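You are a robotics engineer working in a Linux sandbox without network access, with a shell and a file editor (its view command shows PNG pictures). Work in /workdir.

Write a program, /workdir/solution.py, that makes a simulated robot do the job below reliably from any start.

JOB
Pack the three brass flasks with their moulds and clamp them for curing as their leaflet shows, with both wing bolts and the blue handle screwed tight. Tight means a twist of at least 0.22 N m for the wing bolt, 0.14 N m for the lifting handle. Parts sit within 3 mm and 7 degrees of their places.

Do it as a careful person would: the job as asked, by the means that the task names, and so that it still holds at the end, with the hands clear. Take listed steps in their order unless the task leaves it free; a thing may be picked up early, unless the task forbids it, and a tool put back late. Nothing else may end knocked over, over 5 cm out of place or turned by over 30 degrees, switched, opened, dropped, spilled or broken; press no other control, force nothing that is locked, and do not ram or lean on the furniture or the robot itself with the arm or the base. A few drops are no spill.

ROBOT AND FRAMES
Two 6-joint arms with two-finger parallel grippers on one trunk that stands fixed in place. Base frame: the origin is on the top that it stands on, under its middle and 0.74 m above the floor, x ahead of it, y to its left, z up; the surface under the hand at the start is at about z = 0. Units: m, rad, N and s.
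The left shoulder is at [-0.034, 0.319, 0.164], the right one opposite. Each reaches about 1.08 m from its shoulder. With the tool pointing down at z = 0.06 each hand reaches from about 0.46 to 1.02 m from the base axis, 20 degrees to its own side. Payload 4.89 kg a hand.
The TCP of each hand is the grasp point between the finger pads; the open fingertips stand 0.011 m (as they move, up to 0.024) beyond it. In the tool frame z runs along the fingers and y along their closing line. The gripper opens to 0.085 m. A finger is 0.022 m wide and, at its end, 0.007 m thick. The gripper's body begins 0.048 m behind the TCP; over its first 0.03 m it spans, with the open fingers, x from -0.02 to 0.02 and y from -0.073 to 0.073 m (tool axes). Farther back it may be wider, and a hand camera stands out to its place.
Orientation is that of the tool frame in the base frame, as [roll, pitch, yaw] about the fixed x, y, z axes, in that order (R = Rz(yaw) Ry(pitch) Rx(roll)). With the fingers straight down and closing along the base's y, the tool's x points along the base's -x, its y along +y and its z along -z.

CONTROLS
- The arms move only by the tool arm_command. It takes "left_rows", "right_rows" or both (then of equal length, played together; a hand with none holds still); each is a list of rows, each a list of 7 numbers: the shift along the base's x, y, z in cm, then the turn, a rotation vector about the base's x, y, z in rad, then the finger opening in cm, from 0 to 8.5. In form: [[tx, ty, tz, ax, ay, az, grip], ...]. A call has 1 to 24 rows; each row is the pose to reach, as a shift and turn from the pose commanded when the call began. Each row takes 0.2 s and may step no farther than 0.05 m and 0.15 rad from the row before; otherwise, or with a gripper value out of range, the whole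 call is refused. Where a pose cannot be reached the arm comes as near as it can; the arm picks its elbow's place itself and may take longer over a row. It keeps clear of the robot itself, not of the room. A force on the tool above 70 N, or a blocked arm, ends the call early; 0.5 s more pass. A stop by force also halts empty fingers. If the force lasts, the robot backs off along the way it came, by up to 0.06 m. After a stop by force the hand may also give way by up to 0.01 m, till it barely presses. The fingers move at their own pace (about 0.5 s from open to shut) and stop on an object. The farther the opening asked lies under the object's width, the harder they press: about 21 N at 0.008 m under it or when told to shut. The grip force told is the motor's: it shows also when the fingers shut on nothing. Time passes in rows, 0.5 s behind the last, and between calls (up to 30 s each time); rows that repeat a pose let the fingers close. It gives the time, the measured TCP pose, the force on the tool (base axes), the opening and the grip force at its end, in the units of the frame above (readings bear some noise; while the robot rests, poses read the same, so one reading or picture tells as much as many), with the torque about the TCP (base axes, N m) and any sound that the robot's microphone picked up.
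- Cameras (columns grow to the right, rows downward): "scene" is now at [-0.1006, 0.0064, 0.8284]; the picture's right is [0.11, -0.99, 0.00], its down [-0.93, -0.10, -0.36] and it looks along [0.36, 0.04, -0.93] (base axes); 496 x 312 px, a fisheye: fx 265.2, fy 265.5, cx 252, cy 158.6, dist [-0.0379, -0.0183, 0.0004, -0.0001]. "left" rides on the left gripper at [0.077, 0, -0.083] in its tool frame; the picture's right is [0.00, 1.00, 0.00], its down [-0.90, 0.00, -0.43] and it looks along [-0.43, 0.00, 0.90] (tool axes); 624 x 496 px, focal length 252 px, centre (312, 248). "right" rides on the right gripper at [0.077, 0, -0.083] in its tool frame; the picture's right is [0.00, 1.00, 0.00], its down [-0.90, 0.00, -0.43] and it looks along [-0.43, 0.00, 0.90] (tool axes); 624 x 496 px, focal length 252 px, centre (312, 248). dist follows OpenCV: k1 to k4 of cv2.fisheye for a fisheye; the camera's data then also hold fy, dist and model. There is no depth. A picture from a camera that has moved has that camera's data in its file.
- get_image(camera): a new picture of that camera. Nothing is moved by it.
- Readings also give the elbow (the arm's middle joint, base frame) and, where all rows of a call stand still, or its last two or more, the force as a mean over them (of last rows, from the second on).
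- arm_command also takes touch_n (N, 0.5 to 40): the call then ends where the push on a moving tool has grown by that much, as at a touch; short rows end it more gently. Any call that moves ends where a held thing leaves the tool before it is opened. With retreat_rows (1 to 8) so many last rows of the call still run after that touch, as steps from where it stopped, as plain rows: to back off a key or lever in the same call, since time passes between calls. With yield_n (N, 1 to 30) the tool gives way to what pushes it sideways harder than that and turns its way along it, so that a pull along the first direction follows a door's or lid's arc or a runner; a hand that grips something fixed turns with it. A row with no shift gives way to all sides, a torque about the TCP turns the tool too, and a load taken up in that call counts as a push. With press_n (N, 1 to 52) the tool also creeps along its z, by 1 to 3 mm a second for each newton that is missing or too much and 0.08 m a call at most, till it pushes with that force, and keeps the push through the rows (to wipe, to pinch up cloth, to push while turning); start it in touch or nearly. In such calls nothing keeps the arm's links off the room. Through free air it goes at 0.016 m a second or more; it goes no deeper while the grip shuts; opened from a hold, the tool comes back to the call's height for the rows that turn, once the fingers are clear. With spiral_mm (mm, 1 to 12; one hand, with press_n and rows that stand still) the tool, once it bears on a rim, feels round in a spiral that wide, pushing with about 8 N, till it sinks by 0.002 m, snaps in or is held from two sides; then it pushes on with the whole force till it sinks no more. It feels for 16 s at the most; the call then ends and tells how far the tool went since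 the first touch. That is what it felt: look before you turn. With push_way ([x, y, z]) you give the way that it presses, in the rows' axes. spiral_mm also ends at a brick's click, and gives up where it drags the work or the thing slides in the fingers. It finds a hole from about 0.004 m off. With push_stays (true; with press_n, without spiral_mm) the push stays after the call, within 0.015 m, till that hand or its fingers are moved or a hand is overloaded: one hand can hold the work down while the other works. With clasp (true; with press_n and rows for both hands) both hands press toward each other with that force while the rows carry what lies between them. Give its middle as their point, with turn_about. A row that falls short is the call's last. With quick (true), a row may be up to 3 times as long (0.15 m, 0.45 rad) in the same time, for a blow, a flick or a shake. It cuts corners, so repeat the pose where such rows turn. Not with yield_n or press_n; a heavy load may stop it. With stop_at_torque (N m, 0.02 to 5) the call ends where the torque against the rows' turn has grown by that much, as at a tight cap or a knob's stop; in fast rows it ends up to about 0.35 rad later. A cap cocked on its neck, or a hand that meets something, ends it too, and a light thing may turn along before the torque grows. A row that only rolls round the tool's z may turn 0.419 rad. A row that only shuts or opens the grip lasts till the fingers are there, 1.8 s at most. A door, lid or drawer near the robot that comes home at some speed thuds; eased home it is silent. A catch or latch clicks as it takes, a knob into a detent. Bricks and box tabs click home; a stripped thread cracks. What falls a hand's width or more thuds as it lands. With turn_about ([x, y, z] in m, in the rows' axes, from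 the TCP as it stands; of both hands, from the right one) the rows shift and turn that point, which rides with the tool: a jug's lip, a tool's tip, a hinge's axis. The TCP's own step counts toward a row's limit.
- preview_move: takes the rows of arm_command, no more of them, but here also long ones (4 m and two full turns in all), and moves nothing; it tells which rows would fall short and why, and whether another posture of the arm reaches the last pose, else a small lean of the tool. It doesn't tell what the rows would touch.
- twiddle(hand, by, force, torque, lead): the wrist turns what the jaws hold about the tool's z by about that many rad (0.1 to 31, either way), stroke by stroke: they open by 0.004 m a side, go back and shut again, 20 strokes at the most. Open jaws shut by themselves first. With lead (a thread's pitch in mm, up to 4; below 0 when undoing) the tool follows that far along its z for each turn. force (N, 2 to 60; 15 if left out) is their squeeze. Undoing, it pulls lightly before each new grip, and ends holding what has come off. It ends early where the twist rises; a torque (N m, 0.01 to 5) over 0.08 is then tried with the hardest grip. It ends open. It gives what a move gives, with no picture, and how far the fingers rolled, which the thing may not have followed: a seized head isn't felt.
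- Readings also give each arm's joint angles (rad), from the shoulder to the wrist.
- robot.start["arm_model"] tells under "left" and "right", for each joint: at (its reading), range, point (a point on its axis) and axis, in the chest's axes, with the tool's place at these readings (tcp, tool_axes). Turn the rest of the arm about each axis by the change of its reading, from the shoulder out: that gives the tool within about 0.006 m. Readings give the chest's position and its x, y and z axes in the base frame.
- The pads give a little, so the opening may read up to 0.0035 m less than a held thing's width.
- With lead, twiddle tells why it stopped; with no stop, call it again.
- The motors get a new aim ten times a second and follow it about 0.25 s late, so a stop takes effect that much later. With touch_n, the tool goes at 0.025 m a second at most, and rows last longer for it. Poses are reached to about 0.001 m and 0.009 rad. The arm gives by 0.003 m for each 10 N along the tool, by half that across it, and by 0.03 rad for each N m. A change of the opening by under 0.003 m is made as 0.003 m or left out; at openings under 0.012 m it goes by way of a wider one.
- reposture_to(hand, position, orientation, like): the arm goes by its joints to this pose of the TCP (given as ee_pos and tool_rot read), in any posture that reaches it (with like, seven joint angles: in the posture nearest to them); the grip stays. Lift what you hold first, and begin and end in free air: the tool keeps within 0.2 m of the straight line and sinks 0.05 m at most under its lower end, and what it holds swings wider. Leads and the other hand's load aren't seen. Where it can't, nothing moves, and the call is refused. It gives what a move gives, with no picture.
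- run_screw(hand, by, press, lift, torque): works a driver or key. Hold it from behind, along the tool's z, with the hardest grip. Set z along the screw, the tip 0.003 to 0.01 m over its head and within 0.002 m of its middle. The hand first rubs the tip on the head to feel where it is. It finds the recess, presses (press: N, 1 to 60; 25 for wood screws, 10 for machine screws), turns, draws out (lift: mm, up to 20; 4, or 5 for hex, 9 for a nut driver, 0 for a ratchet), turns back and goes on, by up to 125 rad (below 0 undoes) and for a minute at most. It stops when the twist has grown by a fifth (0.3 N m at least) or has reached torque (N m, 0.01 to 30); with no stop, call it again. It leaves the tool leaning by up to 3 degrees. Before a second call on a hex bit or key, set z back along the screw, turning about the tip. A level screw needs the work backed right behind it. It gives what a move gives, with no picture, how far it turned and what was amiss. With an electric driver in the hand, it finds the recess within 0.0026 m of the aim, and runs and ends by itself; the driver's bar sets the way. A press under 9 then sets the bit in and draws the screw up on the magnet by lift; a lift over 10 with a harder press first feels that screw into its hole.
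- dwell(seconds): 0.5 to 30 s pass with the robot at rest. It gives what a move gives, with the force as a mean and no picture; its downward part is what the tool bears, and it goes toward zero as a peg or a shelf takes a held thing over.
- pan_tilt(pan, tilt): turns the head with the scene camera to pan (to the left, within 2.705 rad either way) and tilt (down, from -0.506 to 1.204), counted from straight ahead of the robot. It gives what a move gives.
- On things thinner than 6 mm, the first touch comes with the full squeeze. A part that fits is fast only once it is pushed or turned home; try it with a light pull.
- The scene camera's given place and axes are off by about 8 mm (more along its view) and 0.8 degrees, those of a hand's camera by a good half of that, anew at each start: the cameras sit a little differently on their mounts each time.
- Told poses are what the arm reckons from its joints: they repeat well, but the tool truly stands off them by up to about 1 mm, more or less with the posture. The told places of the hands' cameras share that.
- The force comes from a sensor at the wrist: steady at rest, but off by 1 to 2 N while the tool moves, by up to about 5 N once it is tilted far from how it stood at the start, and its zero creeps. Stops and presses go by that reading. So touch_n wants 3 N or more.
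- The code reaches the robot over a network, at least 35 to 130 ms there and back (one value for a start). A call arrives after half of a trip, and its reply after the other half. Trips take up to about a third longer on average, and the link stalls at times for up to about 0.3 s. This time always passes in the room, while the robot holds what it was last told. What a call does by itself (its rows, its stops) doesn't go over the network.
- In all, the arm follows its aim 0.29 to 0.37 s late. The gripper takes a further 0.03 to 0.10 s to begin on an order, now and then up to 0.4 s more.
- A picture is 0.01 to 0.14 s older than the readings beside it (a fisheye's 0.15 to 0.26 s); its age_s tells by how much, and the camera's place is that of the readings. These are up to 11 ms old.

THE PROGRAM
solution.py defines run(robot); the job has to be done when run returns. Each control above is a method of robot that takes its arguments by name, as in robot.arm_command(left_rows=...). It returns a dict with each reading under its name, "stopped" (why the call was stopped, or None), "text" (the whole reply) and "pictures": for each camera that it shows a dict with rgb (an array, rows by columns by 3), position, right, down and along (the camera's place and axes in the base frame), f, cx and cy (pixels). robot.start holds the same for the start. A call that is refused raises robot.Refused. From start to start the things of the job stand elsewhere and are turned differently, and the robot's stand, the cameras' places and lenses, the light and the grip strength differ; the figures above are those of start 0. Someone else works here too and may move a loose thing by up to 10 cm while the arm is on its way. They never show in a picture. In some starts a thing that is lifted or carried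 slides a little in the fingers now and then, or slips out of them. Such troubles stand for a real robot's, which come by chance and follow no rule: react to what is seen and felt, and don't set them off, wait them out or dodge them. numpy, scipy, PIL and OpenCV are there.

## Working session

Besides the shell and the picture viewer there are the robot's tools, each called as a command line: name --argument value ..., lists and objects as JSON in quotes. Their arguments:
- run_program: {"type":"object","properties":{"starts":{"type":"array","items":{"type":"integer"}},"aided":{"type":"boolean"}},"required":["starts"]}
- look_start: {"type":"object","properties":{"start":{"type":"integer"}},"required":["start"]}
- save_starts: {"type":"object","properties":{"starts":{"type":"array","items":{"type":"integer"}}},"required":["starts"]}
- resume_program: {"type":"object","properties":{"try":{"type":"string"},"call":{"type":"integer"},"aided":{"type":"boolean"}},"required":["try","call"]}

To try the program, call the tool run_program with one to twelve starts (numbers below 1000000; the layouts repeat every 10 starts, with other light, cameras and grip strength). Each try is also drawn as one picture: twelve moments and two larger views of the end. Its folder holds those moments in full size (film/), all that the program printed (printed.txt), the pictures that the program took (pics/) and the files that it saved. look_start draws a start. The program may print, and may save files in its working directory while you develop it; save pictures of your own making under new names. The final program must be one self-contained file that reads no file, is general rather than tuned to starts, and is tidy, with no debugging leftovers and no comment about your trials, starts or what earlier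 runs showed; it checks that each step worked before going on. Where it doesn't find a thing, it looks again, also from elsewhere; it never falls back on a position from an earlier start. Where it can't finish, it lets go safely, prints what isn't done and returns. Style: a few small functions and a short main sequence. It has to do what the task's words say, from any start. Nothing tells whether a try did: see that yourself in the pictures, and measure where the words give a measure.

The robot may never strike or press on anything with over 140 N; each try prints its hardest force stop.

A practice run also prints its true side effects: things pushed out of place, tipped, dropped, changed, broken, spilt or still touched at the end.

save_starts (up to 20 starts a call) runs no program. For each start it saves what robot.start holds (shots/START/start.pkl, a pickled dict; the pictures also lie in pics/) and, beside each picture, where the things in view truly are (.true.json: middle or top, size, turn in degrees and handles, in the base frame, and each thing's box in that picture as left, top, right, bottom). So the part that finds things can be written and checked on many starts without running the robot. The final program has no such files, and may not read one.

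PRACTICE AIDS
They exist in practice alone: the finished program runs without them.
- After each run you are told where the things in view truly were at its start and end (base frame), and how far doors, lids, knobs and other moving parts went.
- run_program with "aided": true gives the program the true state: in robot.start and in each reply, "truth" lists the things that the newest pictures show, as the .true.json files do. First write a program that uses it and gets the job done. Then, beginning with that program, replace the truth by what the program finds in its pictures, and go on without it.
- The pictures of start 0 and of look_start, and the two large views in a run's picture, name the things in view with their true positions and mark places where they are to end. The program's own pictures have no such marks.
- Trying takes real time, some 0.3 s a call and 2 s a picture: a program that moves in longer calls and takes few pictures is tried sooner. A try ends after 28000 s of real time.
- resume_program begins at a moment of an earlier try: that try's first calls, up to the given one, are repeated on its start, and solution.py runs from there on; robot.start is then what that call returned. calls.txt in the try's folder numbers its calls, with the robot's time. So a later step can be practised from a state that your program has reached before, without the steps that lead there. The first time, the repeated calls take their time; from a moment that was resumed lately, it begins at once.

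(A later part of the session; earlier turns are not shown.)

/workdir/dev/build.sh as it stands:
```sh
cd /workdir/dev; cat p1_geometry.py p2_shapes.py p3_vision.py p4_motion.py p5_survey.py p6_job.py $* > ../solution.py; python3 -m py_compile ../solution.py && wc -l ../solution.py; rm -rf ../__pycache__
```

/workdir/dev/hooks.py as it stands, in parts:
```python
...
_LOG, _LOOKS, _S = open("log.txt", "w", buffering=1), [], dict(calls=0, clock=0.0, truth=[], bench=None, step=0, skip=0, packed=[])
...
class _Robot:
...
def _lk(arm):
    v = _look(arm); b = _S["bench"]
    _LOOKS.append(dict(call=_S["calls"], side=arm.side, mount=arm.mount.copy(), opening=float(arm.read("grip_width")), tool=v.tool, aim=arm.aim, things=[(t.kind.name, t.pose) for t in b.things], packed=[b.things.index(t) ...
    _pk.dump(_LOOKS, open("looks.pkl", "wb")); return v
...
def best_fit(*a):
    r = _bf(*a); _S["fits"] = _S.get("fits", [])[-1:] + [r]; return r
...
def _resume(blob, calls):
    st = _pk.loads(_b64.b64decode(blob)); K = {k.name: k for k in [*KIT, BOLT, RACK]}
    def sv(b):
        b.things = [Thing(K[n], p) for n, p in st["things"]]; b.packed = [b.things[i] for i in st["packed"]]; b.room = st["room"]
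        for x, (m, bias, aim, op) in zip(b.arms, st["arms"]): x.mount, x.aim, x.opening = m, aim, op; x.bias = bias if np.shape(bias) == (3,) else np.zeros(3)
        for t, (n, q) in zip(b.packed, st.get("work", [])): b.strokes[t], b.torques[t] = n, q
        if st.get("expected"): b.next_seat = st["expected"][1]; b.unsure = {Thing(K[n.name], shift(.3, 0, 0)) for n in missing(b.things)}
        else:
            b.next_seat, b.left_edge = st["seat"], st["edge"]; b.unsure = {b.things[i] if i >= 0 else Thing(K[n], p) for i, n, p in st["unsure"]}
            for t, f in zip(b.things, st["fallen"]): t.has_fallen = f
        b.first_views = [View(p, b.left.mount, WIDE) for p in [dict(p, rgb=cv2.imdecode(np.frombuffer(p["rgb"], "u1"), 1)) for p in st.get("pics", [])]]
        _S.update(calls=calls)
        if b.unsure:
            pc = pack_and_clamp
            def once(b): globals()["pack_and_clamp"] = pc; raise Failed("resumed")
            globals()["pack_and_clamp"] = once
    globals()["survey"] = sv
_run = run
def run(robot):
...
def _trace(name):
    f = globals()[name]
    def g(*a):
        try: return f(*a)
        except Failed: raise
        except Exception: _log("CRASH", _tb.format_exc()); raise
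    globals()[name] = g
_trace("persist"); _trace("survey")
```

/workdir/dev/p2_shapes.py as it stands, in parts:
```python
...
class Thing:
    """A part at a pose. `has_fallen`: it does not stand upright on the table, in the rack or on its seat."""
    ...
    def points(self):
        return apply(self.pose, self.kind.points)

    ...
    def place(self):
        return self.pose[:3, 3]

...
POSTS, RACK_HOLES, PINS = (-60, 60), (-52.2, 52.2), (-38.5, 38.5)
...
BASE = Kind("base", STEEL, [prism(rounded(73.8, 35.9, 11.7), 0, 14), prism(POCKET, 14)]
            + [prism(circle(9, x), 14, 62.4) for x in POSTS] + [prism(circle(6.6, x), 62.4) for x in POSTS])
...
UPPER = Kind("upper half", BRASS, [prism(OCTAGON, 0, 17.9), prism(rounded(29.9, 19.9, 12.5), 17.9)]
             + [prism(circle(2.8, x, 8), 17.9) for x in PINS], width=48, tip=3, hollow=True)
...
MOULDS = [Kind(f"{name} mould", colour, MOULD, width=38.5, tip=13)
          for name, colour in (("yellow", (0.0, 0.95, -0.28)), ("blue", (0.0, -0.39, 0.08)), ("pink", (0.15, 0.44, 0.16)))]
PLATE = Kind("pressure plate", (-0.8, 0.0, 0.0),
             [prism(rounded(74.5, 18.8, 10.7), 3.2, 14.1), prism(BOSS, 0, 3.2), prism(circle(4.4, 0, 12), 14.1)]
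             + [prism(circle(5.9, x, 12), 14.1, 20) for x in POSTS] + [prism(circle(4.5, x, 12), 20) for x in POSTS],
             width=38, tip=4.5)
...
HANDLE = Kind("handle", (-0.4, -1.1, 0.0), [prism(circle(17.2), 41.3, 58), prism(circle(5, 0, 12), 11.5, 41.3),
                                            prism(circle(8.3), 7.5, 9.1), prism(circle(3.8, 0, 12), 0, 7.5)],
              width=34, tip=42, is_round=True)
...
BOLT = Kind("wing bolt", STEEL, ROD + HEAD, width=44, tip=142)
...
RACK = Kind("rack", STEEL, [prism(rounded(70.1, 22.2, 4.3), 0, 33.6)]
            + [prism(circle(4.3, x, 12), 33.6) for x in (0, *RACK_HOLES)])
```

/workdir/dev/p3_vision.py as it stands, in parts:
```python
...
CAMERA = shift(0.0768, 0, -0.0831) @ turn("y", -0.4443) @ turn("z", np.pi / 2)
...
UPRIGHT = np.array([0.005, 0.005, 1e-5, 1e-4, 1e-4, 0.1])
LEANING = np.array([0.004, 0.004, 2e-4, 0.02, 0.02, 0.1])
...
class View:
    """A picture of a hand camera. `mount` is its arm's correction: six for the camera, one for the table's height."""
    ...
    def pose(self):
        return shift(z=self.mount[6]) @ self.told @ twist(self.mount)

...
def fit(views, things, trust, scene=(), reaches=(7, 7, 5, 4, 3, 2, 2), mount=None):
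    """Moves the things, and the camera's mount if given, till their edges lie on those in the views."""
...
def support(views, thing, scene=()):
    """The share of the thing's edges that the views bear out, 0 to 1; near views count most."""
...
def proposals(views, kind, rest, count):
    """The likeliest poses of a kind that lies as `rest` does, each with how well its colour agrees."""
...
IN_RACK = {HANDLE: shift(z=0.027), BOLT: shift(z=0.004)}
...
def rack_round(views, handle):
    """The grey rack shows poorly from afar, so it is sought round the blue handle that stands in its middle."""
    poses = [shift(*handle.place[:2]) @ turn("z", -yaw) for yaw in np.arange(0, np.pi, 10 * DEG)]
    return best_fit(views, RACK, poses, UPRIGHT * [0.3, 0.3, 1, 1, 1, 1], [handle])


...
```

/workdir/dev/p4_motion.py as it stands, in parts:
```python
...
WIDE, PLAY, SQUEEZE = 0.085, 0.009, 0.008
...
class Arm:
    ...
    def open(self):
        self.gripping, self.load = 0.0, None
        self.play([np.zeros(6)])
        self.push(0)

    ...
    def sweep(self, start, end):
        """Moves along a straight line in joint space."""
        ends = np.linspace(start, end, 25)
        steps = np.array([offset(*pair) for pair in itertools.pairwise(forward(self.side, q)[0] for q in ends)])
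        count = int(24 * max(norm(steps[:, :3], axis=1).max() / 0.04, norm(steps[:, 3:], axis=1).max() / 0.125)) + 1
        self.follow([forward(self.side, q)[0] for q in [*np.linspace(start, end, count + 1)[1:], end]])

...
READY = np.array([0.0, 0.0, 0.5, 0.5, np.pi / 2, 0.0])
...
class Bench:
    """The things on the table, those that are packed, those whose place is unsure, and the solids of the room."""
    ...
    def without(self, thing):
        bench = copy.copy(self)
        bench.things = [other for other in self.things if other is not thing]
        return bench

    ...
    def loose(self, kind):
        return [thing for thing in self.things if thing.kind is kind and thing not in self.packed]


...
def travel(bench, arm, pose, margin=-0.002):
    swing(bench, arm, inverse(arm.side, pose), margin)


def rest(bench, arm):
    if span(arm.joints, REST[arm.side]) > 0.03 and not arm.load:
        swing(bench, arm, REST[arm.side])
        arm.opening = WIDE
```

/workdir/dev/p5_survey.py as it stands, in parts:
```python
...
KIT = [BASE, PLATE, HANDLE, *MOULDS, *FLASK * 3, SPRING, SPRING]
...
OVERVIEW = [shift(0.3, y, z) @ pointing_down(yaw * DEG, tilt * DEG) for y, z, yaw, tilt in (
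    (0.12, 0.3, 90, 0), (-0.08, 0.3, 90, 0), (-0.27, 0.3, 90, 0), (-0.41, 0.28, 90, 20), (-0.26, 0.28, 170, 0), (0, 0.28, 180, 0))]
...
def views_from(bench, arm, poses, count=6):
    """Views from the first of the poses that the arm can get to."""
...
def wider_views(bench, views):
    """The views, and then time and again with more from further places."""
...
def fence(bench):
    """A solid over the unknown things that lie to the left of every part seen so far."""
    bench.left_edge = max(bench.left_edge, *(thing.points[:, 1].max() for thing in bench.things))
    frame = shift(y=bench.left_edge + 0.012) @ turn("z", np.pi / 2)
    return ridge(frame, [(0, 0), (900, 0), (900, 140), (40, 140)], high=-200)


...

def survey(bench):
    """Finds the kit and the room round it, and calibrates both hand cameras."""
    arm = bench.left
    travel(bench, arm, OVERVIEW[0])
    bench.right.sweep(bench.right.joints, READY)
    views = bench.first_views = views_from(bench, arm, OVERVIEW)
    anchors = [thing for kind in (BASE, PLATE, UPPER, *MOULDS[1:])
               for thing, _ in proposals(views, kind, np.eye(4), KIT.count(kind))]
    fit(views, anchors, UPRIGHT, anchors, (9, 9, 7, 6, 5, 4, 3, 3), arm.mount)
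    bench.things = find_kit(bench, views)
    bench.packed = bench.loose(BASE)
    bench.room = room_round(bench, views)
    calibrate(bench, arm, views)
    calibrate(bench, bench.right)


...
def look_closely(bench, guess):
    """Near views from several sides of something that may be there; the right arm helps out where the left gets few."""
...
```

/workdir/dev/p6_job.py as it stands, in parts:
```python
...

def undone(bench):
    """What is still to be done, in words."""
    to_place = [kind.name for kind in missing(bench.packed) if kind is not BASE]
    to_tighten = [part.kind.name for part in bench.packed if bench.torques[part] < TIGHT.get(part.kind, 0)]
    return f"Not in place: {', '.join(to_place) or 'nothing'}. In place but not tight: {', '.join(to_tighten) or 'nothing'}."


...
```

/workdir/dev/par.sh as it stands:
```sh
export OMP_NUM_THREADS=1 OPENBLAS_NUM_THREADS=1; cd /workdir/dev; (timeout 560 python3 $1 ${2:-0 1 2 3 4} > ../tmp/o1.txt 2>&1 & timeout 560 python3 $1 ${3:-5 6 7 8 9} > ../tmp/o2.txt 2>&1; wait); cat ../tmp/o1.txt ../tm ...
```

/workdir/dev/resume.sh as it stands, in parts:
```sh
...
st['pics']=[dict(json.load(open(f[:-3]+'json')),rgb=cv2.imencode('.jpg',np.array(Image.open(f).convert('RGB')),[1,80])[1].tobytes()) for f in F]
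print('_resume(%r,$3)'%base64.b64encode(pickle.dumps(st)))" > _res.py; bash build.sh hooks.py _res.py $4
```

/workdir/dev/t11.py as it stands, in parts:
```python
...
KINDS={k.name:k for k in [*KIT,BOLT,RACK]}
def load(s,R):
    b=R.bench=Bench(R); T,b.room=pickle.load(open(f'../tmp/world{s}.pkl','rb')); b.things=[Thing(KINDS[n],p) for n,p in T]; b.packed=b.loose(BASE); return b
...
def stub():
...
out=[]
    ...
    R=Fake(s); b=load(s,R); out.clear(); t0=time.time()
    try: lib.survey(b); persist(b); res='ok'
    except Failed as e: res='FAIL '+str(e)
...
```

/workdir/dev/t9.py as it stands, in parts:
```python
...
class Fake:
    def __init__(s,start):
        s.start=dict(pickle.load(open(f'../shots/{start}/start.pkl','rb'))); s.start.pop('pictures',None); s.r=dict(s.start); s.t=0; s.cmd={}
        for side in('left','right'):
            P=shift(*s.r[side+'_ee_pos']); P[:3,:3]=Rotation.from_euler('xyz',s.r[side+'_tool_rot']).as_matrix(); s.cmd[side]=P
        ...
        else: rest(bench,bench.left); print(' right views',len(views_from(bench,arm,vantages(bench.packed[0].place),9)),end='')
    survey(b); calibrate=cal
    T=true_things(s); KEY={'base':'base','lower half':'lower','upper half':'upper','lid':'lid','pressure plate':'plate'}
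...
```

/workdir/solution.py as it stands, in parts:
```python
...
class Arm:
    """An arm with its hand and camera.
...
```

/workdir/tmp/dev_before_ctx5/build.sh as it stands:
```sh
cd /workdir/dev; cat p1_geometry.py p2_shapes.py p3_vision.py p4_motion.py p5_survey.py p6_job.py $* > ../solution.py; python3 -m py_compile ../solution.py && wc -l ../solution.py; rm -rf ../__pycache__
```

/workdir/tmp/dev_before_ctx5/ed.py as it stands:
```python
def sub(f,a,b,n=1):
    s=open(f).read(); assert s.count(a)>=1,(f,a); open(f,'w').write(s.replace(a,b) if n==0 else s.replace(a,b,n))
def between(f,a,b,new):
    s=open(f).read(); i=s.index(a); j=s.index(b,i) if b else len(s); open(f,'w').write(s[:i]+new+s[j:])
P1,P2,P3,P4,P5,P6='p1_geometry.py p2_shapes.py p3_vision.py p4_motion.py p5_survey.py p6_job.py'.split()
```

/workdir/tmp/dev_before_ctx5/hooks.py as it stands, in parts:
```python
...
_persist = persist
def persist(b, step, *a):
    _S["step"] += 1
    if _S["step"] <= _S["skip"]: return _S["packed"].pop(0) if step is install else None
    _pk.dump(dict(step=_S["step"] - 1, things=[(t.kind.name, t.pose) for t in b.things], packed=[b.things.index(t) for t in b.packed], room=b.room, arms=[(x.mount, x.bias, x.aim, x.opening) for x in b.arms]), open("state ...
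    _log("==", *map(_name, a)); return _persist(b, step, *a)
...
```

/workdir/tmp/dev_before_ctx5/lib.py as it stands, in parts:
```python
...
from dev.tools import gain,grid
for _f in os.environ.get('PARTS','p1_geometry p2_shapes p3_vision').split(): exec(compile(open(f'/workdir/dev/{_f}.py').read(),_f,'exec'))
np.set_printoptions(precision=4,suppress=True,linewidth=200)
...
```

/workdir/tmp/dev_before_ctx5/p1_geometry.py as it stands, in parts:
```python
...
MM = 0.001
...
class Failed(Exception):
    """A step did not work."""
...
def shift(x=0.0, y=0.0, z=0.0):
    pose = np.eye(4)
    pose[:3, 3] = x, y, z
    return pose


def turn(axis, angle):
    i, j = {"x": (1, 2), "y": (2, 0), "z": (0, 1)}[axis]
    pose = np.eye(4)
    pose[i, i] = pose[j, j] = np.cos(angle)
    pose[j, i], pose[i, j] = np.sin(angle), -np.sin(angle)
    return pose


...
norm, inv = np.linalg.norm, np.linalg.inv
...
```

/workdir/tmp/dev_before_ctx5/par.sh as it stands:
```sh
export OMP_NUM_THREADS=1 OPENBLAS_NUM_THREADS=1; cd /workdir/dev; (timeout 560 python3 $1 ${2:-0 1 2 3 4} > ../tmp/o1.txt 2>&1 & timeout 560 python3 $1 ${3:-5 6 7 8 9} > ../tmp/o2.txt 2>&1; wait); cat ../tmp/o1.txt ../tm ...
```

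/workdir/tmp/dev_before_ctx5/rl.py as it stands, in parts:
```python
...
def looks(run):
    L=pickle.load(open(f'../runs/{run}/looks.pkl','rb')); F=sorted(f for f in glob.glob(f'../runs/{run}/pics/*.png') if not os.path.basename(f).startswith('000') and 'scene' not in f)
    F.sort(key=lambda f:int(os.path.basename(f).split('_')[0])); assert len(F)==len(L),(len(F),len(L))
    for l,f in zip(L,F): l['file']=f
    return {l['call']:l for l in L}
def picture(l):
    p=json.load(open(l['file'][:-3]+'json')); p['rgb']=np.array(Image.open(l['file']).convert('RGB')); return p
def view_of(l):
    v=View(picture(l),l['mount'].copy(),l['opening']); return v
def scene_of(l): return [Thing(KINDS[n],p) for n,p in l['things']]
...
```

```bash
cd /workdir/dev; cat > e43.py <<'EOF'
from ed import *
sub(P5,'''def survey(bench):
    """Finds the kit and the room round it, and calibrates both hand cameras."""
    arm = bench.left
    travel(bench, arm, OVERVIEW[0])
    bench.right.sweep(bench.right.joints, READY)
''','''def unfold(bench):
    """Brings the arms out of the postures that they start in."""
    travel(bench, bench.left, OVERVIEW[0])
    bench.right.sweep(bench.right.joints, READY)


def survey(bench):
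    """Finds the kit and the room round it, and calibrates both hand cameras."""
    arm = bench.left
''')
between(P6,'def persist(','def undone(','''def persist(bench, work, remedy):
    """Does some work; after a mishap it uses the remedy and takes the work up again, as long as it gets on."""
    mishaps = collections.Counter()
    while max(mishaps.values(), default=0) < 8:
        try:
            if mishaps:
                remedy(bench)
            return work(bench)
        except Failed as mishap:
            print(f"Looking again: {mishap}.")
            mishaps[len(bench.packed)] += 1
    raise Failed("too many mishaps in one step")


''')
sub(P6,'''        survey(bench)
        persist(bench)
''','''        persist(bench, unfold, let_go)
        persist(bench, survey, let_go)
        persist(bench, pack_and_clamp, recover)
''')
sub('hooks.py','''    globals()["survey"] = sv''','''    globals()["survey"] = sv; globals()["unfold"] = lambda b: None''')
sub('hooks.py','''            def once(b): globals()["pack_and_clamp"] = pc; raise Failed("resumed")
            globals()["pack_and_clamp"] = once''','''            def once(b):
                if _S.pop("fresh", 0): raise Failed("resumed")
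                return pc(b)
            _S["fresh"] = 1; _S["once"] = once''')
EOF
python3 e43.py; grep -n "_resume" -A22 hooks.py | head -40; cat resume.sh; cat t10.py | head -20; cat > t88.py <<'EOF'
from t11 import *
for s in range(10):
    T,room=pickle.load(open(f'../tmp/world{s}.pkl','rb')); print(s,room[1][3].round(3), room[2][3].round(3))
EOF
python3 t88.py
```

```text
84:def _resume(blob, calls):
85-    st = _pk.loads(_b64.b64decode(blob)); K = {k.name: k for k in [*KIT, BOLT, RACK]}
86-    def sv(b):
87-        b.things = [Thing(K[n], p) for n, p in st["things"]]; b.packed = [b.things[i] for i in st["packed"]]; b.room = st["room"]
88-        for x, (m, bias, aim, op) in zip(b.arms, st["arms"]): x.mount, x.aim, x.opening = m, aim, op; x.bias = bias if np.shape(bias) == (3,) else np.zeros(3)
89-        for t, (n, q) in zip(b.packed, st.get("work", [])): b.strokes[t], b.torques[t] = n, q
90-        if st.get("expected"): b.next_seat = st["expected"][1]; b.unsure = {Thing(K[n.name], shift(.3, 0, 0)) for n in missing(b.things)}
91-        else:
92-            b.next_seat, b.left_edge = st["seat"], st["edge"]; b.unsure = {b.things[i] if i >= 0 else Thing(K[n], p) for i, n, p in st["unsure"]}
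93-            for t, f in zip(b.things, st["fallen"]): t.has_fallen = f
94-        b.first_views = [View(p, b.left.mount, WIDE) for p in [dict(p, rgb=cv2.imdecode(np.frombuffer(p["rgb"], "u1"), 1)) for p in st.get("pics", [])]]
95-        _S.update(calls=calls)
96-        if b.unsure:
97-            pc = pack_and_clamp
98-            def once(b):
99-                if _S.pop("fresh", 0): raise Failed("resumed")
100-                return pc(b)
101-            _S["fresh"] = 1; _S["once"] = once
102-    globals()["survey"] = sv; globals()["unfold"] = lambda b: None
103-_run = run
104-def run(robot):
105-    try: _run(_Robot(robot))
106-    except Exception: _log(_tb.format_exc()); raise
# resume.sh RUN STATE_NO CALL [extra.py]
cd /workdir/dev; python3 -c "
import base64,pickle,glob,json,cv2,numpy as np,os
from PIL import Image
st=pickle.load(open('../runs/$1/state%04d.pkl'%$2,'rb')); s='$1'.split('_')[1]
run=[r for r in sorted(glob.glob('../runs/*_'+s)) if os.path.exists(r+'/log.txt') and 'recognise' in open(r+'/log.txt').read()[:200]][-1]
F=sorted(f for f in glob.glob(run+'/pics/*left.png') if not os.path.basename(f).startswith('000'))[:6]
st['pics']=[dict(json.load(open(f[:-3]+'json')),rgb=cv2.imencode('.jpg',np.array(Image.open(f).convert('RGB')),[1,80])[1].tobytes()) for f in F]
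print('_resume(%r,$3)'%base64.b64encode(pickle.dumps(st)))" > _res.py; bash build.sh hooks.py _res.py $4
from t9 import *
def why(sp,q,h):
    if q is None: print('unreachable'); return
    tool,links=forward(sp.side,q); hand=carried(tool,h); own=np.vstack([hand,links])
    H=np.maximum(sp.solids[...,:3]@own[:,:3].T+sp.solids[...,3:],0); g=np.hypot(H[:,:20].max(1),H[:,20:].max(1))/own[:,3]
    i,j=np.unravel_index(g.argmin(),g.shape); a=apart(own,sp.spheres)/own[:,3]; c=apart(hand,np.vstack([sp.pedestal,links[:20]]))/hand[:,3]
    k=a.argmin(); print('solid',i,'sphere',j,'of',len(hand),own[j],'%.2f'%g.min(),'| spheres %.2f'%a.min(),own[k],sp.spheres[(cdist(own[k:k+1,:3],sp.spheres[:,:3])-sp.spheres[:,3]).argmin()],'| self %.2f'%c.min())
if __name__=='__main__':
    b=Bench(Fake(0)); travel(b,b.left,OVERVIEW[0]); sp=Space(b,b.right); h=b.right.hand
    for f in np.linspace(0,1,5): why(sp,READY*(1-f)+f*REST['right'],h)
0 [-0.     1.     0.     0.541] [-0.884  0.012  0.468  0.481]
1 [-0.    1.    0.    0.54] [-0.884 -0.012  0.468  0.469]
2 [-0.     1.     0.     0.541] [-0.883 -0.035  0.468  0.468]
3 [-0.     1.     0.     0.537] [-0.883  0.035  0.468  0.478]
4 [-0.     1.     0.     0.539] [-0.883  0.035  0.468  0.478]
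5 [-0.     1.     0.     0.541] [-0.884  0.     0.468  0.465]
6 [-0.     1.     0.     0.739] [-0.884  0.012  0.468  0.476]
7 [-0.     1.     0.     0.539] [-0.883  0.035  0.468  0.482]
8 [-0.     1.     0.     0.539] [-0.884  0.012  0.468  0.474]
9 [-0.     1.     0.     0.541] [-0.884  0.     0.468  0.483]
```

```bash
cd /workdir/dev; python3 - <<'EOF'
from ed import *
sub('hooks.py','_S["fresh"] = 1; _S["once"] = once','_S["fresh"] = 1; globals()["pack_and_clamp"] = once')
sub('hooks.py','_trace("persist"); _trace("survey")','_trace("persist")')
sub('hooks.py','View(p, b.left.mount, WIDE)','View(p, b.left.mount, WIDE, b.left.camera)')
sub('hooks.py','mount=arm.mount.copy(),','mount=arm.mount.copy(), camera=arm.camera,')
sub('rl.py',"l['opening']); return v","l['opening'],l.get('camera',CAMERA)); return v")
sub('t9.py',"s.start.pop('pictures',None); s.r=dict(s.start);","s.r=dict(s.start); s.r.pop('pictures');")
sub('t9.py',"survey(b); calibrate=cal","unfold(b); survey(b); calibrate=cal")
sub('t11.py',"persist(b); res","persist(b,pack_and_clamp,lib.recover); res")
EOF
cat > t89.py <<'EOF'
from rl import *
# default room: which overview and wider views are reachable
stub()
for s in range(10):
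    R=Fake(s); b=R.bench=Bench(R); unfold(b); n=len(views_from(b,b.left,OVERVIEW)); out2=[len(v) for v in wider_views(b,[])]
    print(s,n,out2,b.left.camera[:3,3].round(4),flush=True)
R=Fake(42); b=Bench(R); print(b.left.camera[:3,3],b.right.camera[:3,3])
EOF
python3 t89.py
cat > t90.py <<'EOF'
from rl import *
import glob
for r in sys.argv[1:]:
    try: L=looks(r)
    except Exception as e: print(r,'skip'); continue
    ls=list(L.values())[:6]
    if len(ls)<6 or ls[0]['things']: continue
    m=np.zeros(7); views=[View(picture(l),m,0.085) for l in ls]
    anchors = [thing for kind in (BASE, PLATE, UPPER, *MOULDS[1:]) for thing, _ in proposals(views, kind, np.eye(4), KIT.count(kind))]
    fit(views, anchors, UPRIGHT, anchors, (9, 9, 7, 6, 5, 4, 3, 3), m)
    t0=time.time(); rated=[]
    for kind in dict.fromkeys(KIT):
        for some in [[view] for view in views] if kind is HANDLE else [views]:
            for thing, tint in proposals(some, kind, IN_RACK.get(kind, np.eye(4)), 7 if kind.colour[1] > 0.7 else 4):
                fit(views, [thing], UPRIGHT, reaches=(5, 5, 4, 3, 2)); rated.append((support(views, thing) * min(1.0, tint / 0.45), thing))
    found,wanted,sc,false=[],list(KIT),{},{}
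    for score, thing in sorted(rated, key=lambda pair: -pair[0]):
        near=[o for o in found if norm((thing.place - o.place)[:2]) <= 0.025]; n=thing.kind.name[:3]
        if thing.kind in wanted and not near: found.append(thing); wanted.remove(thing.kind); sc[n]=score
        elif not near or near[0].kind is not thing.kind and 0: false.setdefault(n,score)
    h=[t for t in found if t.kind is HANDLE][0]; rack,rs=rack_round(views,h); bs=[best_fit(views, BOLT, [rack.pose @ shift(x * MM) @ IN_RACK[BOLT]], LEANING, found+[rack])[1] for x in RACK_HOLES]
    print(r,' '.join('%s %.0f/%.0f'%(n,100*sc[n],100*false.get(n,0)) for n in sorted(sc)),'rack %.2f bolts %.2f %.2f'%(rs,*bs),flush=True)
EOF
R=$(ls ../runs | grep -v "^04[2-4]" | while read r; do [ -f ../runs/$r/looks.pkl ] && head -c 200 ../runs/$r/log.txt | grep -q recognise && echo $r; done | awk -F_ '{a[$2]=$0} END{for(k in a) print a[k]}' | sort); echo $R | wc -w; echo $R | tr ' ' '\n' | awk 'NR%2' | xargs python3 t90.py > ../tmp/a.txt & echo $R | tr ' ' '\n' | awk '!(NR%2)' | xargs python3 t90.py > ../tmp/b.txt; wait; sort ../tmp/a.txt ../tmp/b.txt
```

```text
0 6 [0, 4, 8, 10, 14] [ 0.0768  0.     -0.0831]
1 6 [0, 4, 8, 10, 14] [ 0.0768  0.     -0.0831]
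2 6 [0, 4, 8, 10, 14] [ 0.0768  0.     -0.0831]
3 6 [0, 4, 8, 10, 14] [ 0.0768  0.     -0.0831]
4 6 [0, 4, 8, 10, 14] [ 0.0768  0.     -0.0831]
5 6 [0, 4, 8, 10, 14] [ 0.0768  0.     -0.0831]
6 6 [0, 4, 8, 10, 14] [ 0.0768  0.     -0.0831]
7 6 [0, 4, 8, 10, 14] [ 0.0768  0.     -0.0831]
8 6 [0, 4, 8, 10, 14] [ 0.0768  0.     -0.0831]
9 6 [0, 4, 8, 10, 14] [ 0.0768  0.     -0.0831]
[ 0.0768  0.     -0.0786] [ 0.0768  0.     -0.0831]
47
022_start0 bas 80/31 blu 82/5 han 68/27 lid 78/0 low 79/0 pin 78/13 pre 74/27 spr 89/51 upp 78/17 yel 72/0 rack 0.65 bolts 0.73 0.71
022_start2 bas 83/39 blu 81/7 han 69/37 lid 80/42 low 82/0 pin 79/17 pre 76/51 spr 89/47 upp 82/29 yel 71/0 rack 0.66 bolts 0.70 0.75
022_start3 bas 84/32 blu 79/9 han 77/38 lid 80/0 low 84/0 pin 77/16 pre 76/49 spr 93/50 upp 82/22 yel 73/0 rack 0.74 bolts 0.77 0.80
022_start4 bas 79/27 blu 77/14 han 57/32 lid 73/0 low 79/0 pin 75/12 pre 71/40 spr 86/54 upp 72/26 yel 68/0 rack 0.68 bolts 0.68 0.72
022_start6 bas 76/25 blu 74/9 han 55/26 lid 57/0 low 74/35 pin 69/11 pre 66/23 spr 81/29 upp 71/17 yel 59/31 rack 0.56 bolts 0.62 0.65
022_start7 bas 74/23 blu 73/6 han 62/23 lid 68/32 low 74/31 pin 75/10 pre 66/27 spr 86/41 upp 73/15 yel 64/0 rack 0.63 bolts 0.59 0.65
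022_start9 bas 73/36 blu 74/6 han 59/34 lid 64/35 low 75/0 pin 70/12 pre 69/45 spr 87/43 upp 70/22 yel 60/0 rack 0.63 bolts 0.64 0.69
026_start10 bas 73/35 blu 75/12 han 65/29 lid 67/41 low 71/0 pin 71/13 pre 69/42 spr 83/55 upp 73/22 yel 65/0 rack 0.60 bolts 0.71 0.75
028_start11 bas 84/24 blu 80/7 han 73/27 lid 82/39 low 83/0 pin 79/12 pre 77/33 spr 88/50 upp 80/30 yel 70/0 rack 0.70 bolts 0.74 0.78
028_start12 bas 82/21 blu 80/7 han 73/29 lid 75/34 low 81/34 pin 78/10 pre 75/30 spr 91/48 upp 81/27 yel 69/0 rack 0.68 bolts 0.67 0.71
028_start13 bas 81/30 blu 78/6 han 70/29 lid 73/35 low 78/0 pin 76/10 pre 73/28 spr 89/50 upp 78/20 yel 68/0 rack 0.62 bolts 0.72 0.80
028_start15 bas 84/33 blu 78/13 han 61/32 lid 79/44 low 80/39 pin 79/13 pre 76/42 spr 87/46 upp 82/27 yel 70/0 rack 0.67 bolts 0.68 0.73
028_start16 bas 69/25 blu 67/11 han 54/29 lid 58/0 low 66/0 pin 65/11 pre 62/29 spr 81/32 upp 67/22 yel 55/33 rack 0.50 bolts 0.64 0.73
028_start17 bas 65/22 blu 70/7 han 54/26 lid 59/27 low 66/0 pin 67/10 pre 63/29 spr 80/41 upp 67/17 yel 56/0 rack 0.56 bolts 0.56 0.53
028_start20 bas 67/28 blu 73/6 han 62/26 lid 67/36 low 71/0 pin 69/11 pre 68/31 spr 82/41 upp 69/27 yel 60/0 rack 0.55 bolts 0.60 0.68
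028_start5 bas 82/32 blu 79/10 han 65/28 lid 77/39 low 79/36 pin 73/11 pre 74/42 spr 86/49 upp 79/22 yel 67/0 rack 0.68 bolts 0.70 0.74
028_start8 bas 73/29 blu 76/11 han 65/29 lid 69/40 low 78/0 pin 71/13 pre 69/34 spr 85/46 upp 73/19 yel 66/0 rack 0.64 bolts 0.69 0.67
031_start14 bas 79/23 blu 75/13 han 58/30 lid 73/0 low 78/0 pin 76/11 pre 70/25 spr 87/49 upp 75/18 yel 70/0 rack 0.68 bolts 0.64 0.69
031_start18 bas 73/27 blu 74/10 han 64/27 lid 68/0 low 77/0 pin 73/11 pre 67/41 spr 84/44 upp 73/22 yel 63/0 rack 0.60 bolts 0.74 0.68
031_start19 bas 64/19 blu 70/6 han 48/26 lid 56/0 low 68/0 pin 69/13 pre 59/26 spr 80/45 upp 61/17 yel 55/0 rack 0.56 bolts 0.51 0.54
031_start21 bas 70/28 blu 69/8 han 62/30 lid 66/37 low 70/0 pin 70/14 pre 67/41 spr 82/42 upp 66/26 yel 57/0 rack 0.59 bolts 0.67 0.65
031_start22 bas 78/21 blu 76/7 han 64/27 lid 73/36 low 75/32 pin 75/10 pre 71/34 spr 86/46 upp 77/18 yel 63/0 rack 0.62 bolts 0.64 0.70
031_start23 bas 78/22 blu 74/7 han 69/24 lid 74/37 low 76/0 pin 72/11 pre 69/30 spr 88/47 upp 75/23 yel 65/0 rack 0.64 bolts 0.72 0.74
031_start24 bas 74/20 blu 73/12 han 52/22 lid 62/31 low 76/31 pin 73/10 pre 69/24 spr 85/47 upp 71/21 yel 64/0 rack 0.67 bolts 0.62 0.73
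031_start25 bas 84/28 blu 80/7 han 63/26 lid 77/37 low 79/33 pin 76/13 pre 75/31 spr 87/47 upp 83/26 yel 69/0 rack 0.72 bolts 0.74 0.71
031_start26 bas 82/28 blu 76/11 han 69/33 lid 47/0 low 78/0 pin 78/13 pre 77/30 spr 82/32 upp 82/21 yel 66/41 rack 0.69 bolts 0.48 0.72
031_start27 bas 76/23 blu 74/6 han 60/24 lid 67/29 low 76/0 pin 75/10 pre 69/29 spr 85/37 upp 74/17 yel 63/0 rack 0.65 bolts 0.63 0.50
031_start28 bas 79/30 blu 79/10 han 72/33 lid 78/0 low 83/0 pin 77/14 pre 74/43 spr 87/44 upp 78/24 yel 72/0 rack 0.67 bolts 0.76 0.76
031_start29 bas 68/20 blu 71/5 han 49/21 lid 59/25 low 71/0 pin 69/11 pre 62/23 spr 85/50 upp 66/15 yel 57/0 rack 0.60 bolts 0.56 0.57
032_start30 bas 78/23 blu 78/7 han 68/28 lid 77/34 low 79/29 pin 80/12 pre 74/28 spr 88/46 upp 78/17 yel 71/0 rack 0.64 bolts 0.64 0.77
032_start31 bas 86/29 blu 82/10 han 77/33 lid 83/42 low 85/37 pin 82/13 pre 79/43 spr 91/51 upp 79/37 yel 75/0 rack 0.73 bolts 0.72 0.82
032_start32 bas 80/35 blu 79/6 han 68/29 lid 73/37 low 77/33 pin 77/12 pre 71/35 spr 87/47 upp 77/25 yel 65/0 rack 0.61 bolts 0.65 0.77
032_start33 bas 67/19 blu 69/8 han 59/23 lid 61/33 low 72/0 pin 65/11 pre 63/32 spr 83/42 upp 67/22 yel 57/0 rack 0.51 bolts 0.65 0.62
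032_start34 bas 78/33 blu 76/13 han 56/29 lid 73/0 low 76/0 pin 73/13 pre 70/36 spr 86/52 upp 72/26 yel 69/0 rack 0.65 bolts 0.66 0.75
032_start35 bas 81/30 blu 76/15 han 61/29 lid 74/38 low 77/37 pin 73/13 pre 73/41 spr 85/40 upp 79/27 yel 66/0 rack 0.68 bolts 0.66 0.65
032_start37 bas 81/27 blu 80/8 han 69/30 lid 78/39 low 80/0 pin 78/11 pre 74/41 spr 89/47 upp 78/25 yel 70/0 rack 0.71 bolts 0.67 0.74
032_start38 bas 68/23 blu 70/10 han 61/27 lid 63/35 low 75/35 pin 69/10 pre 65/33 spr 81/45 upp 70/29 yel 59/0 rack 0.55 bolts 0.71 0.66
032_start39 bas 84/21 blu 81/8 han 64/25 lid 79/0 low 85/0 pin 80/11 pre 77/29 spr 93/48 upp 81/26 yel 71/0 rack 0.72 bolts 0.69 0.67
041_start40 bas 77/31 blu 79/6 han 71/27 lid 78/35 low 79/0 pin 77/10 pre 75/30 spr 91/45 upp 76/20 yel 70/0 rack 0.66 bolts 0.73 0.80
041_start41 bas 81/21 blu 78/7 han 68/25 lid 79/35 low 80/31 pin 77/10 pre 75/28 spr 88/51 upp 79/20 yel 66/0 rack 0.66 bolts 0.71 0.78
041_start43 bas 81/24 blu 78/13 han 71/33 lid 80/38 low 84/0 pin 75/11 pre 75/34 spr 90/49 upp 77/20 yel 68/0 rack 0.71 bolts 0.70 0.75
041_start44 bas 83/34 blu 77/12 han 56/24 lid 77/35 low 82/33 pin 78/12 pre 73/29 spr 90/43 upp 79/17 yel 68/0 rack 0.71 bolts 0.64 0.63
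041_start45 bas 83/25 blu 75/9 han 62/26 lid 75/33 low 77/29 pin 74/11 pre 72/26 spr 84/43 upp 80/16 yel 65/0 rack 0.65 bolts 0.66 0.66
041_start46 bas 77/29 blu 76/9 han 65/38 lid 67/0 low 73/0 pin 72/12 pre 73/42 spr 87/30 upp 78/23 yel 62/44 rack 0.66 bolts 0.70 0.73
041_start47 bas 77/26 blu 76/9 han 62/32 lid 76/37 low 77/0 pin 75/10 pre 70/35 spr 89/42 upp 77/26 yel 66/0 rack 0.69 bolts 0.63 0.66
041_start48 bas 80/28 blu 80/5 han 75/24 lid 79/0 low 83/0 pin 78/11 pre 76/35 spr 90/60 upp 78/18 yel 78/0 rack 0.69 bolts 0.72 0.78
041_start49 bas 83/34 blu 80/5 han 67/33 lid 78/38 low 83/36 pin 76/12 pre 77/31 spr 91/50 upp 81/25 yel 71/0 rack 0.72 bolts 0.71 0.76
```

```bash
cd /workdir/dev; cat > t91.py <<'EOF'
from rl import *
stub()
for s in map(int,sys.argv[1:]):
    R=Fake(s); b=load(s,R); lib.survey(b); res=[]
    for t in list(b.things):
        if t.kind in (BASE,RACK): continue
        rest(b,b.left); rest(b,b.right); used=[]
        lk=Arm.look
        Arm.look=lambda a:used.append(a.side[0]) or lk(a)
        look_closely(b.without(t),t); Arm.look=lk
        if used!=['l']*4: res.append('%s(%.0f,%.0f):%s'%(t.kind.name[:3],*t.place[:2]*1000,''.join(used)))
    print(s,*res,flush=True)
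EOF
time bash par.sh t91.py; ls t*.py | wc -l; grep -l "jitter\|synth\|random" t*.py
```

```text
0 lid(228,-461):llrr lid(355,-470):lll
1 lid(368,-462):lll
2 lid(228,-456):llrr win(449,-451):llrr
3
4 lid(261,-457):llrr win(475,-450):llrr
5
6 upp(191,-493):lrr lid(309,-627):rrrr lid(179,-650):rrrr han(448,-558):lrrr win(468,-511):llrr win(429,-606):rrrr
7 lid(209,-466):llr win(438,-451):llrr
8
9 lid(216,-448):llr win(410,-470):llrr
83
t65.py
t66.py
real	2m50.035s
user	5m26.249s
sys	0m0.158s
```

```bash
cd /workdir/dev; head -40 t65.py; echo ------; head -30 t66.py; cat par.sh; bash par.sh t11.py
```

```text
from t60 import *
import lib
def attitudes(kind):
    turns=[np.eye(4),turn('y',kind.slope),turn('y',-kind.slope),turn('x',np.pi)]+[turn('x',np.pi/2),turn('x',-np.pi/2)]*(not kind.is_round and kind is not BOLT)
    return [shift(z=-apply(t,kind.points)[:,2].min())@t for t in turns]
def mid(t): return t.points.mean(0)
def likeness(colours,kind):
    spread = np.r_[0.5, [0.12 + 0.22 * norm(kind.colour[1:])] * 2]
    return np.exp(-0.5 * (((colours - kind.colour) / spread) ** 2).sum(-1))
def tint_of(views,thing,scene):
    P=(KNOB if thing.kind is HANDLE else thing.kind).points[::4]; P=apply(thing.pose,P.mean(0)+.85*(P-P.mean(0)))
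    return np.median([likeness(cv2.remap(v.colours,v.pixels(P)[None],None,cv2.INTER_LINEAR)[0][v.shows(P)],thing.kind).mean() for v in views if v.shows(P).mean()>.5] or [0])
def rate(views,t,sc):
    S=np.vstack([[floor(0)],*(o.solids for o in sc)]); P=t.points[::2]; g=(S[...,:3]@P.T+S[...,3:]).max(1).min(0)
    s=support(views,t,sc); o=(g<-.0005).mean(); o2=np.mean(cdist(P,np.vstack([x.points for x in sc])).min(1)<.002); f=max(g.min()-.003,0); c=tint_of(views,t,sc)
    return (s-o-o2-20*f)*min(1,c/.3),s,o+o2,f*1000,c
TUMBLED=np.array([.006]*3+[.2]*3)
def kicked(t,k): m=mid(t); return Thing(t.kind,shift(*m)@twist(k)@shift(*-m)@t.pose)
def sought(views,kind,place,size,heights,count,sc):
    R=[]
    for (ai,rest),z in itertools.product(enumerate(attitudes(kind)),heights):
        for t,tint in proposals(views,kind,shift(z=z)@rest,count,patch(*place[:2],size,size)):
            fit(views,[t],TUMBLED,(),reaches=(5,4,3)); r=rate(views,t,sc); R.append((r[0]-.5*norm((mid(t)-place)[:2]),t,ai,*r[1:]))
    return sorted(R,key=lambda r:-r[0])
KICKS=np.random.default_rng(0).normal(size=(30,6))
def polish(views,r,sc):
    size=norm(r[1].points-mid(r[1]),axis=1).max()
    for k in KICKS:
        t=kicked(r[1],k*np.repeat([.004,.009/size],3)); fit(views,[t],TUMBLED,sc,reaches=(7,5,4,3,2,2)); q=rate(views,t,sc)
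        if q[0]>r[0]: r=(q[0],t,r[2],*q[1:])
    return r
def show(R,p,n=3):
    out=[];seen=[]
    for r in R:
        if any(norm(mid(r[1])-mid(q))<.004 and r[1].pose[:3,2]@q.pose[:3,2]>.99 for q in seen): continue
        seen.append(r[1]); out.append('%.2f(s%.2f o%.2f f%.0f c%.1f) a%d d%.0f t%.0f'%(r[0],*r[3:],r[2],norm((mid(r[1])-p)[:2])*1000,np.arccos(r[1].pose[2,2])/DEG))
        if len(out)==n: break
    return ' | '.join(out)
if __name__=='__main__':
  last=None; ims=[]; res={}
------
from t65 import *
import t65
def hull_of(kind,faces):
    h=Kind(kind.name,kind.colour,[faces],is_round=kind.is_round,is_coil=True,hollow=kind.hollow); return h
HULL={LOWER:prism(OCTAGON,3.1,18.8),UPPER:prism(OCTAGON,0,17.9),LID:prism(OCTAGON,3.8,12.1),PLATE:prism(rounded(74.5,18.8,10.7),3.2,14.1),SPRING:prism(circle(10.3),2.8,25),HANDLE:prism(circle(17.2),41.3,58),**{m:prism(rounded(29.65,19.5,12.6),1.3,19.4) for m in MOULDS}}
HULL={k:hull_of(k,f) for k,f in HULL.items()}; HULL[BOLT]=BOLT
_m=lib.matches
def matches(view,thing,index,reach):
    k=thing.kind
    if k.is_coil and k.name!='spring':
        c=view.__dict__.setdefault('cache',{})
        if k.name not in c: c[k.name]=(view.colours@unit(k.colour*[0.0001 if k.name!='pressure plate' else 1,1,1]).astype('f4'))*.4
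        old=view.redness; view.redness=c[k.name]
        try: return _m(view,thing,index,reach)
        finally: view.redness=old
    return _m(view,thing,index,reach)
lib.matches=matches
KICKS=np.random.default_rng(0).normal(size=(60,6))
def kicked(t,k):
    m=t.kind.points.mean(0); e=np.ptp(t.kind.points,axis=0)/2
    return Thing(t.kind,t.pose@shift(*m)@twist(k*np.r_[.002+.08*e,.008/np.hypot(e[[1,0,0]],e[[2,2,1]])])@shift(*-m))
def climb(views,t,sc,n,reaches,scale=1):
    best=(-9,t)
    for k in [np.zeros(6),*KICKS[:n]*scale]:
        u=kicked(best[1],k); fit(views,[u],TUMBLED,sc,reaches=reaches); q=rate(views,u,sc)
        if q[0]>best[0]: best=(q[0],u,0,*q[1:])
    return best
def flipped(t):
    m=HULL[t.kind].points.mean(0); return t.pose@shift(*m)@turn('x',np.pi)@shift(*-m)
def sought(views,kind,place,size,heights,count,sc,first=()):
export OMP_NUM_THREADS=1 OPENBLAS_NUM_THREADS=1; cd /workdir/dev; (timeout 560 python3 $1 ${2:-0 1 2 3 4} > ../tmp/o1.txt 2>&1 & timeout 560 python3 $1 ${3:-5 6 7 8 9} > ../tmp/o2.txt 2>&1; wait); cat ../tmp/o1.txt ../tmp/o2.txt
0 ok t 458 cpu 28 rv4 low yel upp-32x-12 lid+16x-12(12) low blu upp lid+8 low pin-8 upp lid pre-48 spr spr han+8(7) turn:l sv180,120,60 win side-90 win+24 side-90 turn:l turn:l turn:l
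1 ok t 422 cpu 24 rv4 low yel-8 upp lid+8 low blu upp lid+8 low pin upp lid pre+24 spr spr han(3) turn:l sv180,120,60 win side-90 win+24 side-90 turn:l turn:l turn:l
2 ok t 419 cpu 26 rv4 low+8^ yel upp lid-32 low blu upp lid+16 low pin upp lid pre spr spr han+8(7) turn:l sv180,120,60 win+8 side-90 win+32 side-90 turn:l turn:l turn:l
Looking again: the lid had to be slid out of a cramped place.
3 ok t 438 cpu 42 rv4 low yel-8 upp lid+8 low blu upp lid low pin upp DRAWl[0.045 0.026 0.   ] yaw7 tilt15 lid pre spr spr han+8(7) turn:l sv180,120,60 win side-90 win+24 side-105 turn:l turn:l turn:l
4 ok t 428 cpu 25 rv4 low yel upp+16 lid+16 low blu upp lid+8 low pin upp lid pre spr spr+8 han+8(6) turn:l sv180,120,60 win+8 side-90 win+24 side-105 turn:l turn:l turn:l
5 ok t 421 cpu 26 rv4 low yel upp lid+16 low blu upp lid low pin+32(4) upp lid pre-16 spr spr han turn:l sv180,120,60 win side-90 win+16 side-105 turn:l turn:l turn:l
Looking again: the upper half had to be slid out of a cramped place.
6 ok t 562 cpu 79 rv6 low yel upp-24 lidR low blu upp lidR-24 low pin DRAWr[0.052 0.    0.   ] yaw4 tilt30 upp+24(8) lid+8 pre spr+8 spr hanR(3) turn:l sv120,60,180 winR side+105 winR+24 side-60 turn:l turn:r turn:l
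Looking again: the lid had to be slid out of a cramped place.
7 ok t 433 cpu 49 rv4 low-24 yel upp+8 lid low blu upp lid low pin upp DRAWl[0.045 0.026 0.   ] yaw40 tilt30 lid+8 pre+8 spr spr han+8(6) turn:l sv180,120,60 win side-90 win+24 side-105 turn:l turn:l turn:l
8 ok t 439 cpu 27 rv7 low+16 yel upp lid+24x-12s(5) low blu upp lid low pin upp lid+8 pre-32 spr spr han+8(7) turn:l sv180,120,60 win side-90 win+24 side-105 turn:l turn:l turn:l
9 ok t 430 cpu 25 rv4 low+32x12 yel upp lid-40x-12(4) low blu upp lid low pin upp lid pre spr spr han+8(6) turn:l sv180,120,60 win side-90 win+24 side-90 turn:l turn:l turn:l
```

```bash
cd /workdir/dev; cat > t92.py <<'EOF'
from t11 import *
import contextlib,io
def world(s):
    T,room=pickle.load(open(f'../tmp/world{s}.pkl','rb')); m=shift(y=.2 if s==6 else 0)
    return [Thing(KINDS[n],m@p) for n,p in T],[r@inv(m) for r in room]
W=[world(s) for s in range(10)]
def gap(a,b): return cdist(a.points[::2,:2],b.points[::2,:2]).min() if norm((a.place-b.place)[:2])>.03 else 0
def room_gap(t,room):
    P=np.c_[t.points[:,:2],0*t.points[:,0],1+0*t.points[:,0]]
    return min((r@P.T).max(0).min() for r in room[1:3])
def foot_gap(t,dy): return min(norm(t.points[:,:2]+[0,dy]-[.06,-.42],axis=1).min()-.075,norm(t.points[:,:2]+[0,dy],axis=1).min()-.05)
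def make(seed):
    rng=np.random.default_rng(seed); dy=rng.choice([0,0,0,0,-.2,-.1]); things0,room=W[rng.integers(10)]
    while 1:
        things=[]
        rack=[t for t in W[rng.integers(10)][0] if t.kind in (RACK,HANDLE,BOLT)]; c=rack[0].place*[1,1,0]
        m=shift(*c+np.r_[rng.normal(size=2)*.01,0])@turn('z',rng.normal()*.2)@shift(*-c); things=[Thing(t.kind,m@t.pose) for t in rack]
        if min(room_gap(t,room) for t in things)<.01: continue
        for kind in [k for k in KIT if k is not HANDLE]:
            for _ in range(300):
                src=[t for t in W[rng.integers(10)][0] if t.kind is kind]; t=src[rng.integers(len(src))]
                t=Thing(kind,shift(*rng.normal(size=2)*.008)@t.pose@turn('z',rng.normal()*.1))
                if room_gap(t,room)>.008 and foot_gap(t,dy)>.012 and all(gap(t,o)>(.025 if BASE in (kind,o.kind) else .018) for o in things): things.append(t); break
            else: break
        else:
            m=shift(y=dy); return [Thing(t.kind,m@t.pose) for t in things],[r@inv(m) for r in room],dy
if __name__=='__main__':
  if len(sys.argv)==1:
    for things,room in W:
        T=[t for t in things if t.kind not in IN_RACK]
        print('gap %.0f base %.0f room %.0f foot %.0f'%(1000*min(gap(a,b) for a,b in itertools.combinations(T,2)),1000*min(gap(a,b) for a in T for b in T if a.kind is BASE and b is not a),1000*min(room_gap(t,room) for t in T),1000*min(foot_gap(t,-.2*(things is W[6][0])) for t in T)))
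    sys.exit()
  stub()
  for s in map(int,sys.argv[1:]):
    R=Fake(s%10); b=R.bench=Bench(R); b.things,b.room,dy=make(s); b.packed=b.loose(BASE); b.room[-1]=fence(b); out.clear(); t0=time.time(); f=io.StringIO()
    try:
        with contextlib.redirect_stdout(f): lib.survey(b); persist(b,pack_and_clamp,lib.recover)
        res='ok'
    except Failed as e: res='FAIL '+f.getvalue().splitlines()[-1]
    print(s,dy,res,'t %.0f cpu %.0f'%(R.t,time.time()-t0),' '.join(out),flush=True)
EOF
python3 t92.py; bash build.sh hooks.py
```

```text
gap 20 base 32 room 18 foot 65
gap 28 base 29 room 22 foot 51
gap 16 base 20 room 27 foot 24
gap 24 base 29 room 19 foot 67
gap 19 base 37 room 22 foot 53
gap 20 base 26 room 29 foot 19
gap 25 base 27 room 16 foot 40
gap 25 base 32 room 27 foot 28
gap 17 base 18 room 18 foot 73
gap 22 base 35 room 22 foot 55
1900 ../solution.py
```

```bash
cd /workdir/dev; sed -i 's/room_gap(t,room)>.008 and foot_gap(t,dy)>.012 and all(gap(t,o)>(.025 if BASE in (kind,o.kind) else .018)/room_gap(t,room)>.015 and foot_gap(t,dy)>.018 and all(gap(t,o)>(.02 if BASE in (kind,o.kind) else .017)/; s/for t in things)<.01: continue/for t in things)<.015: continue/' t92.py; mkdir -p ../bg && cp *.py ../bg/ && cd ../bg && sed -i 's#/workdir/dev/{_f}#/workdir/bg/{_f}#' lib.py && export OMP_NUM_THREADS=1 OPENBLAS_NUM_THREADS=1 && (nohup nice python3 t92.py $(seq 0 49) > ../tmp/syn1.txt 2>&1 &) ; sleep 2; echo started
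```

```text
started
```

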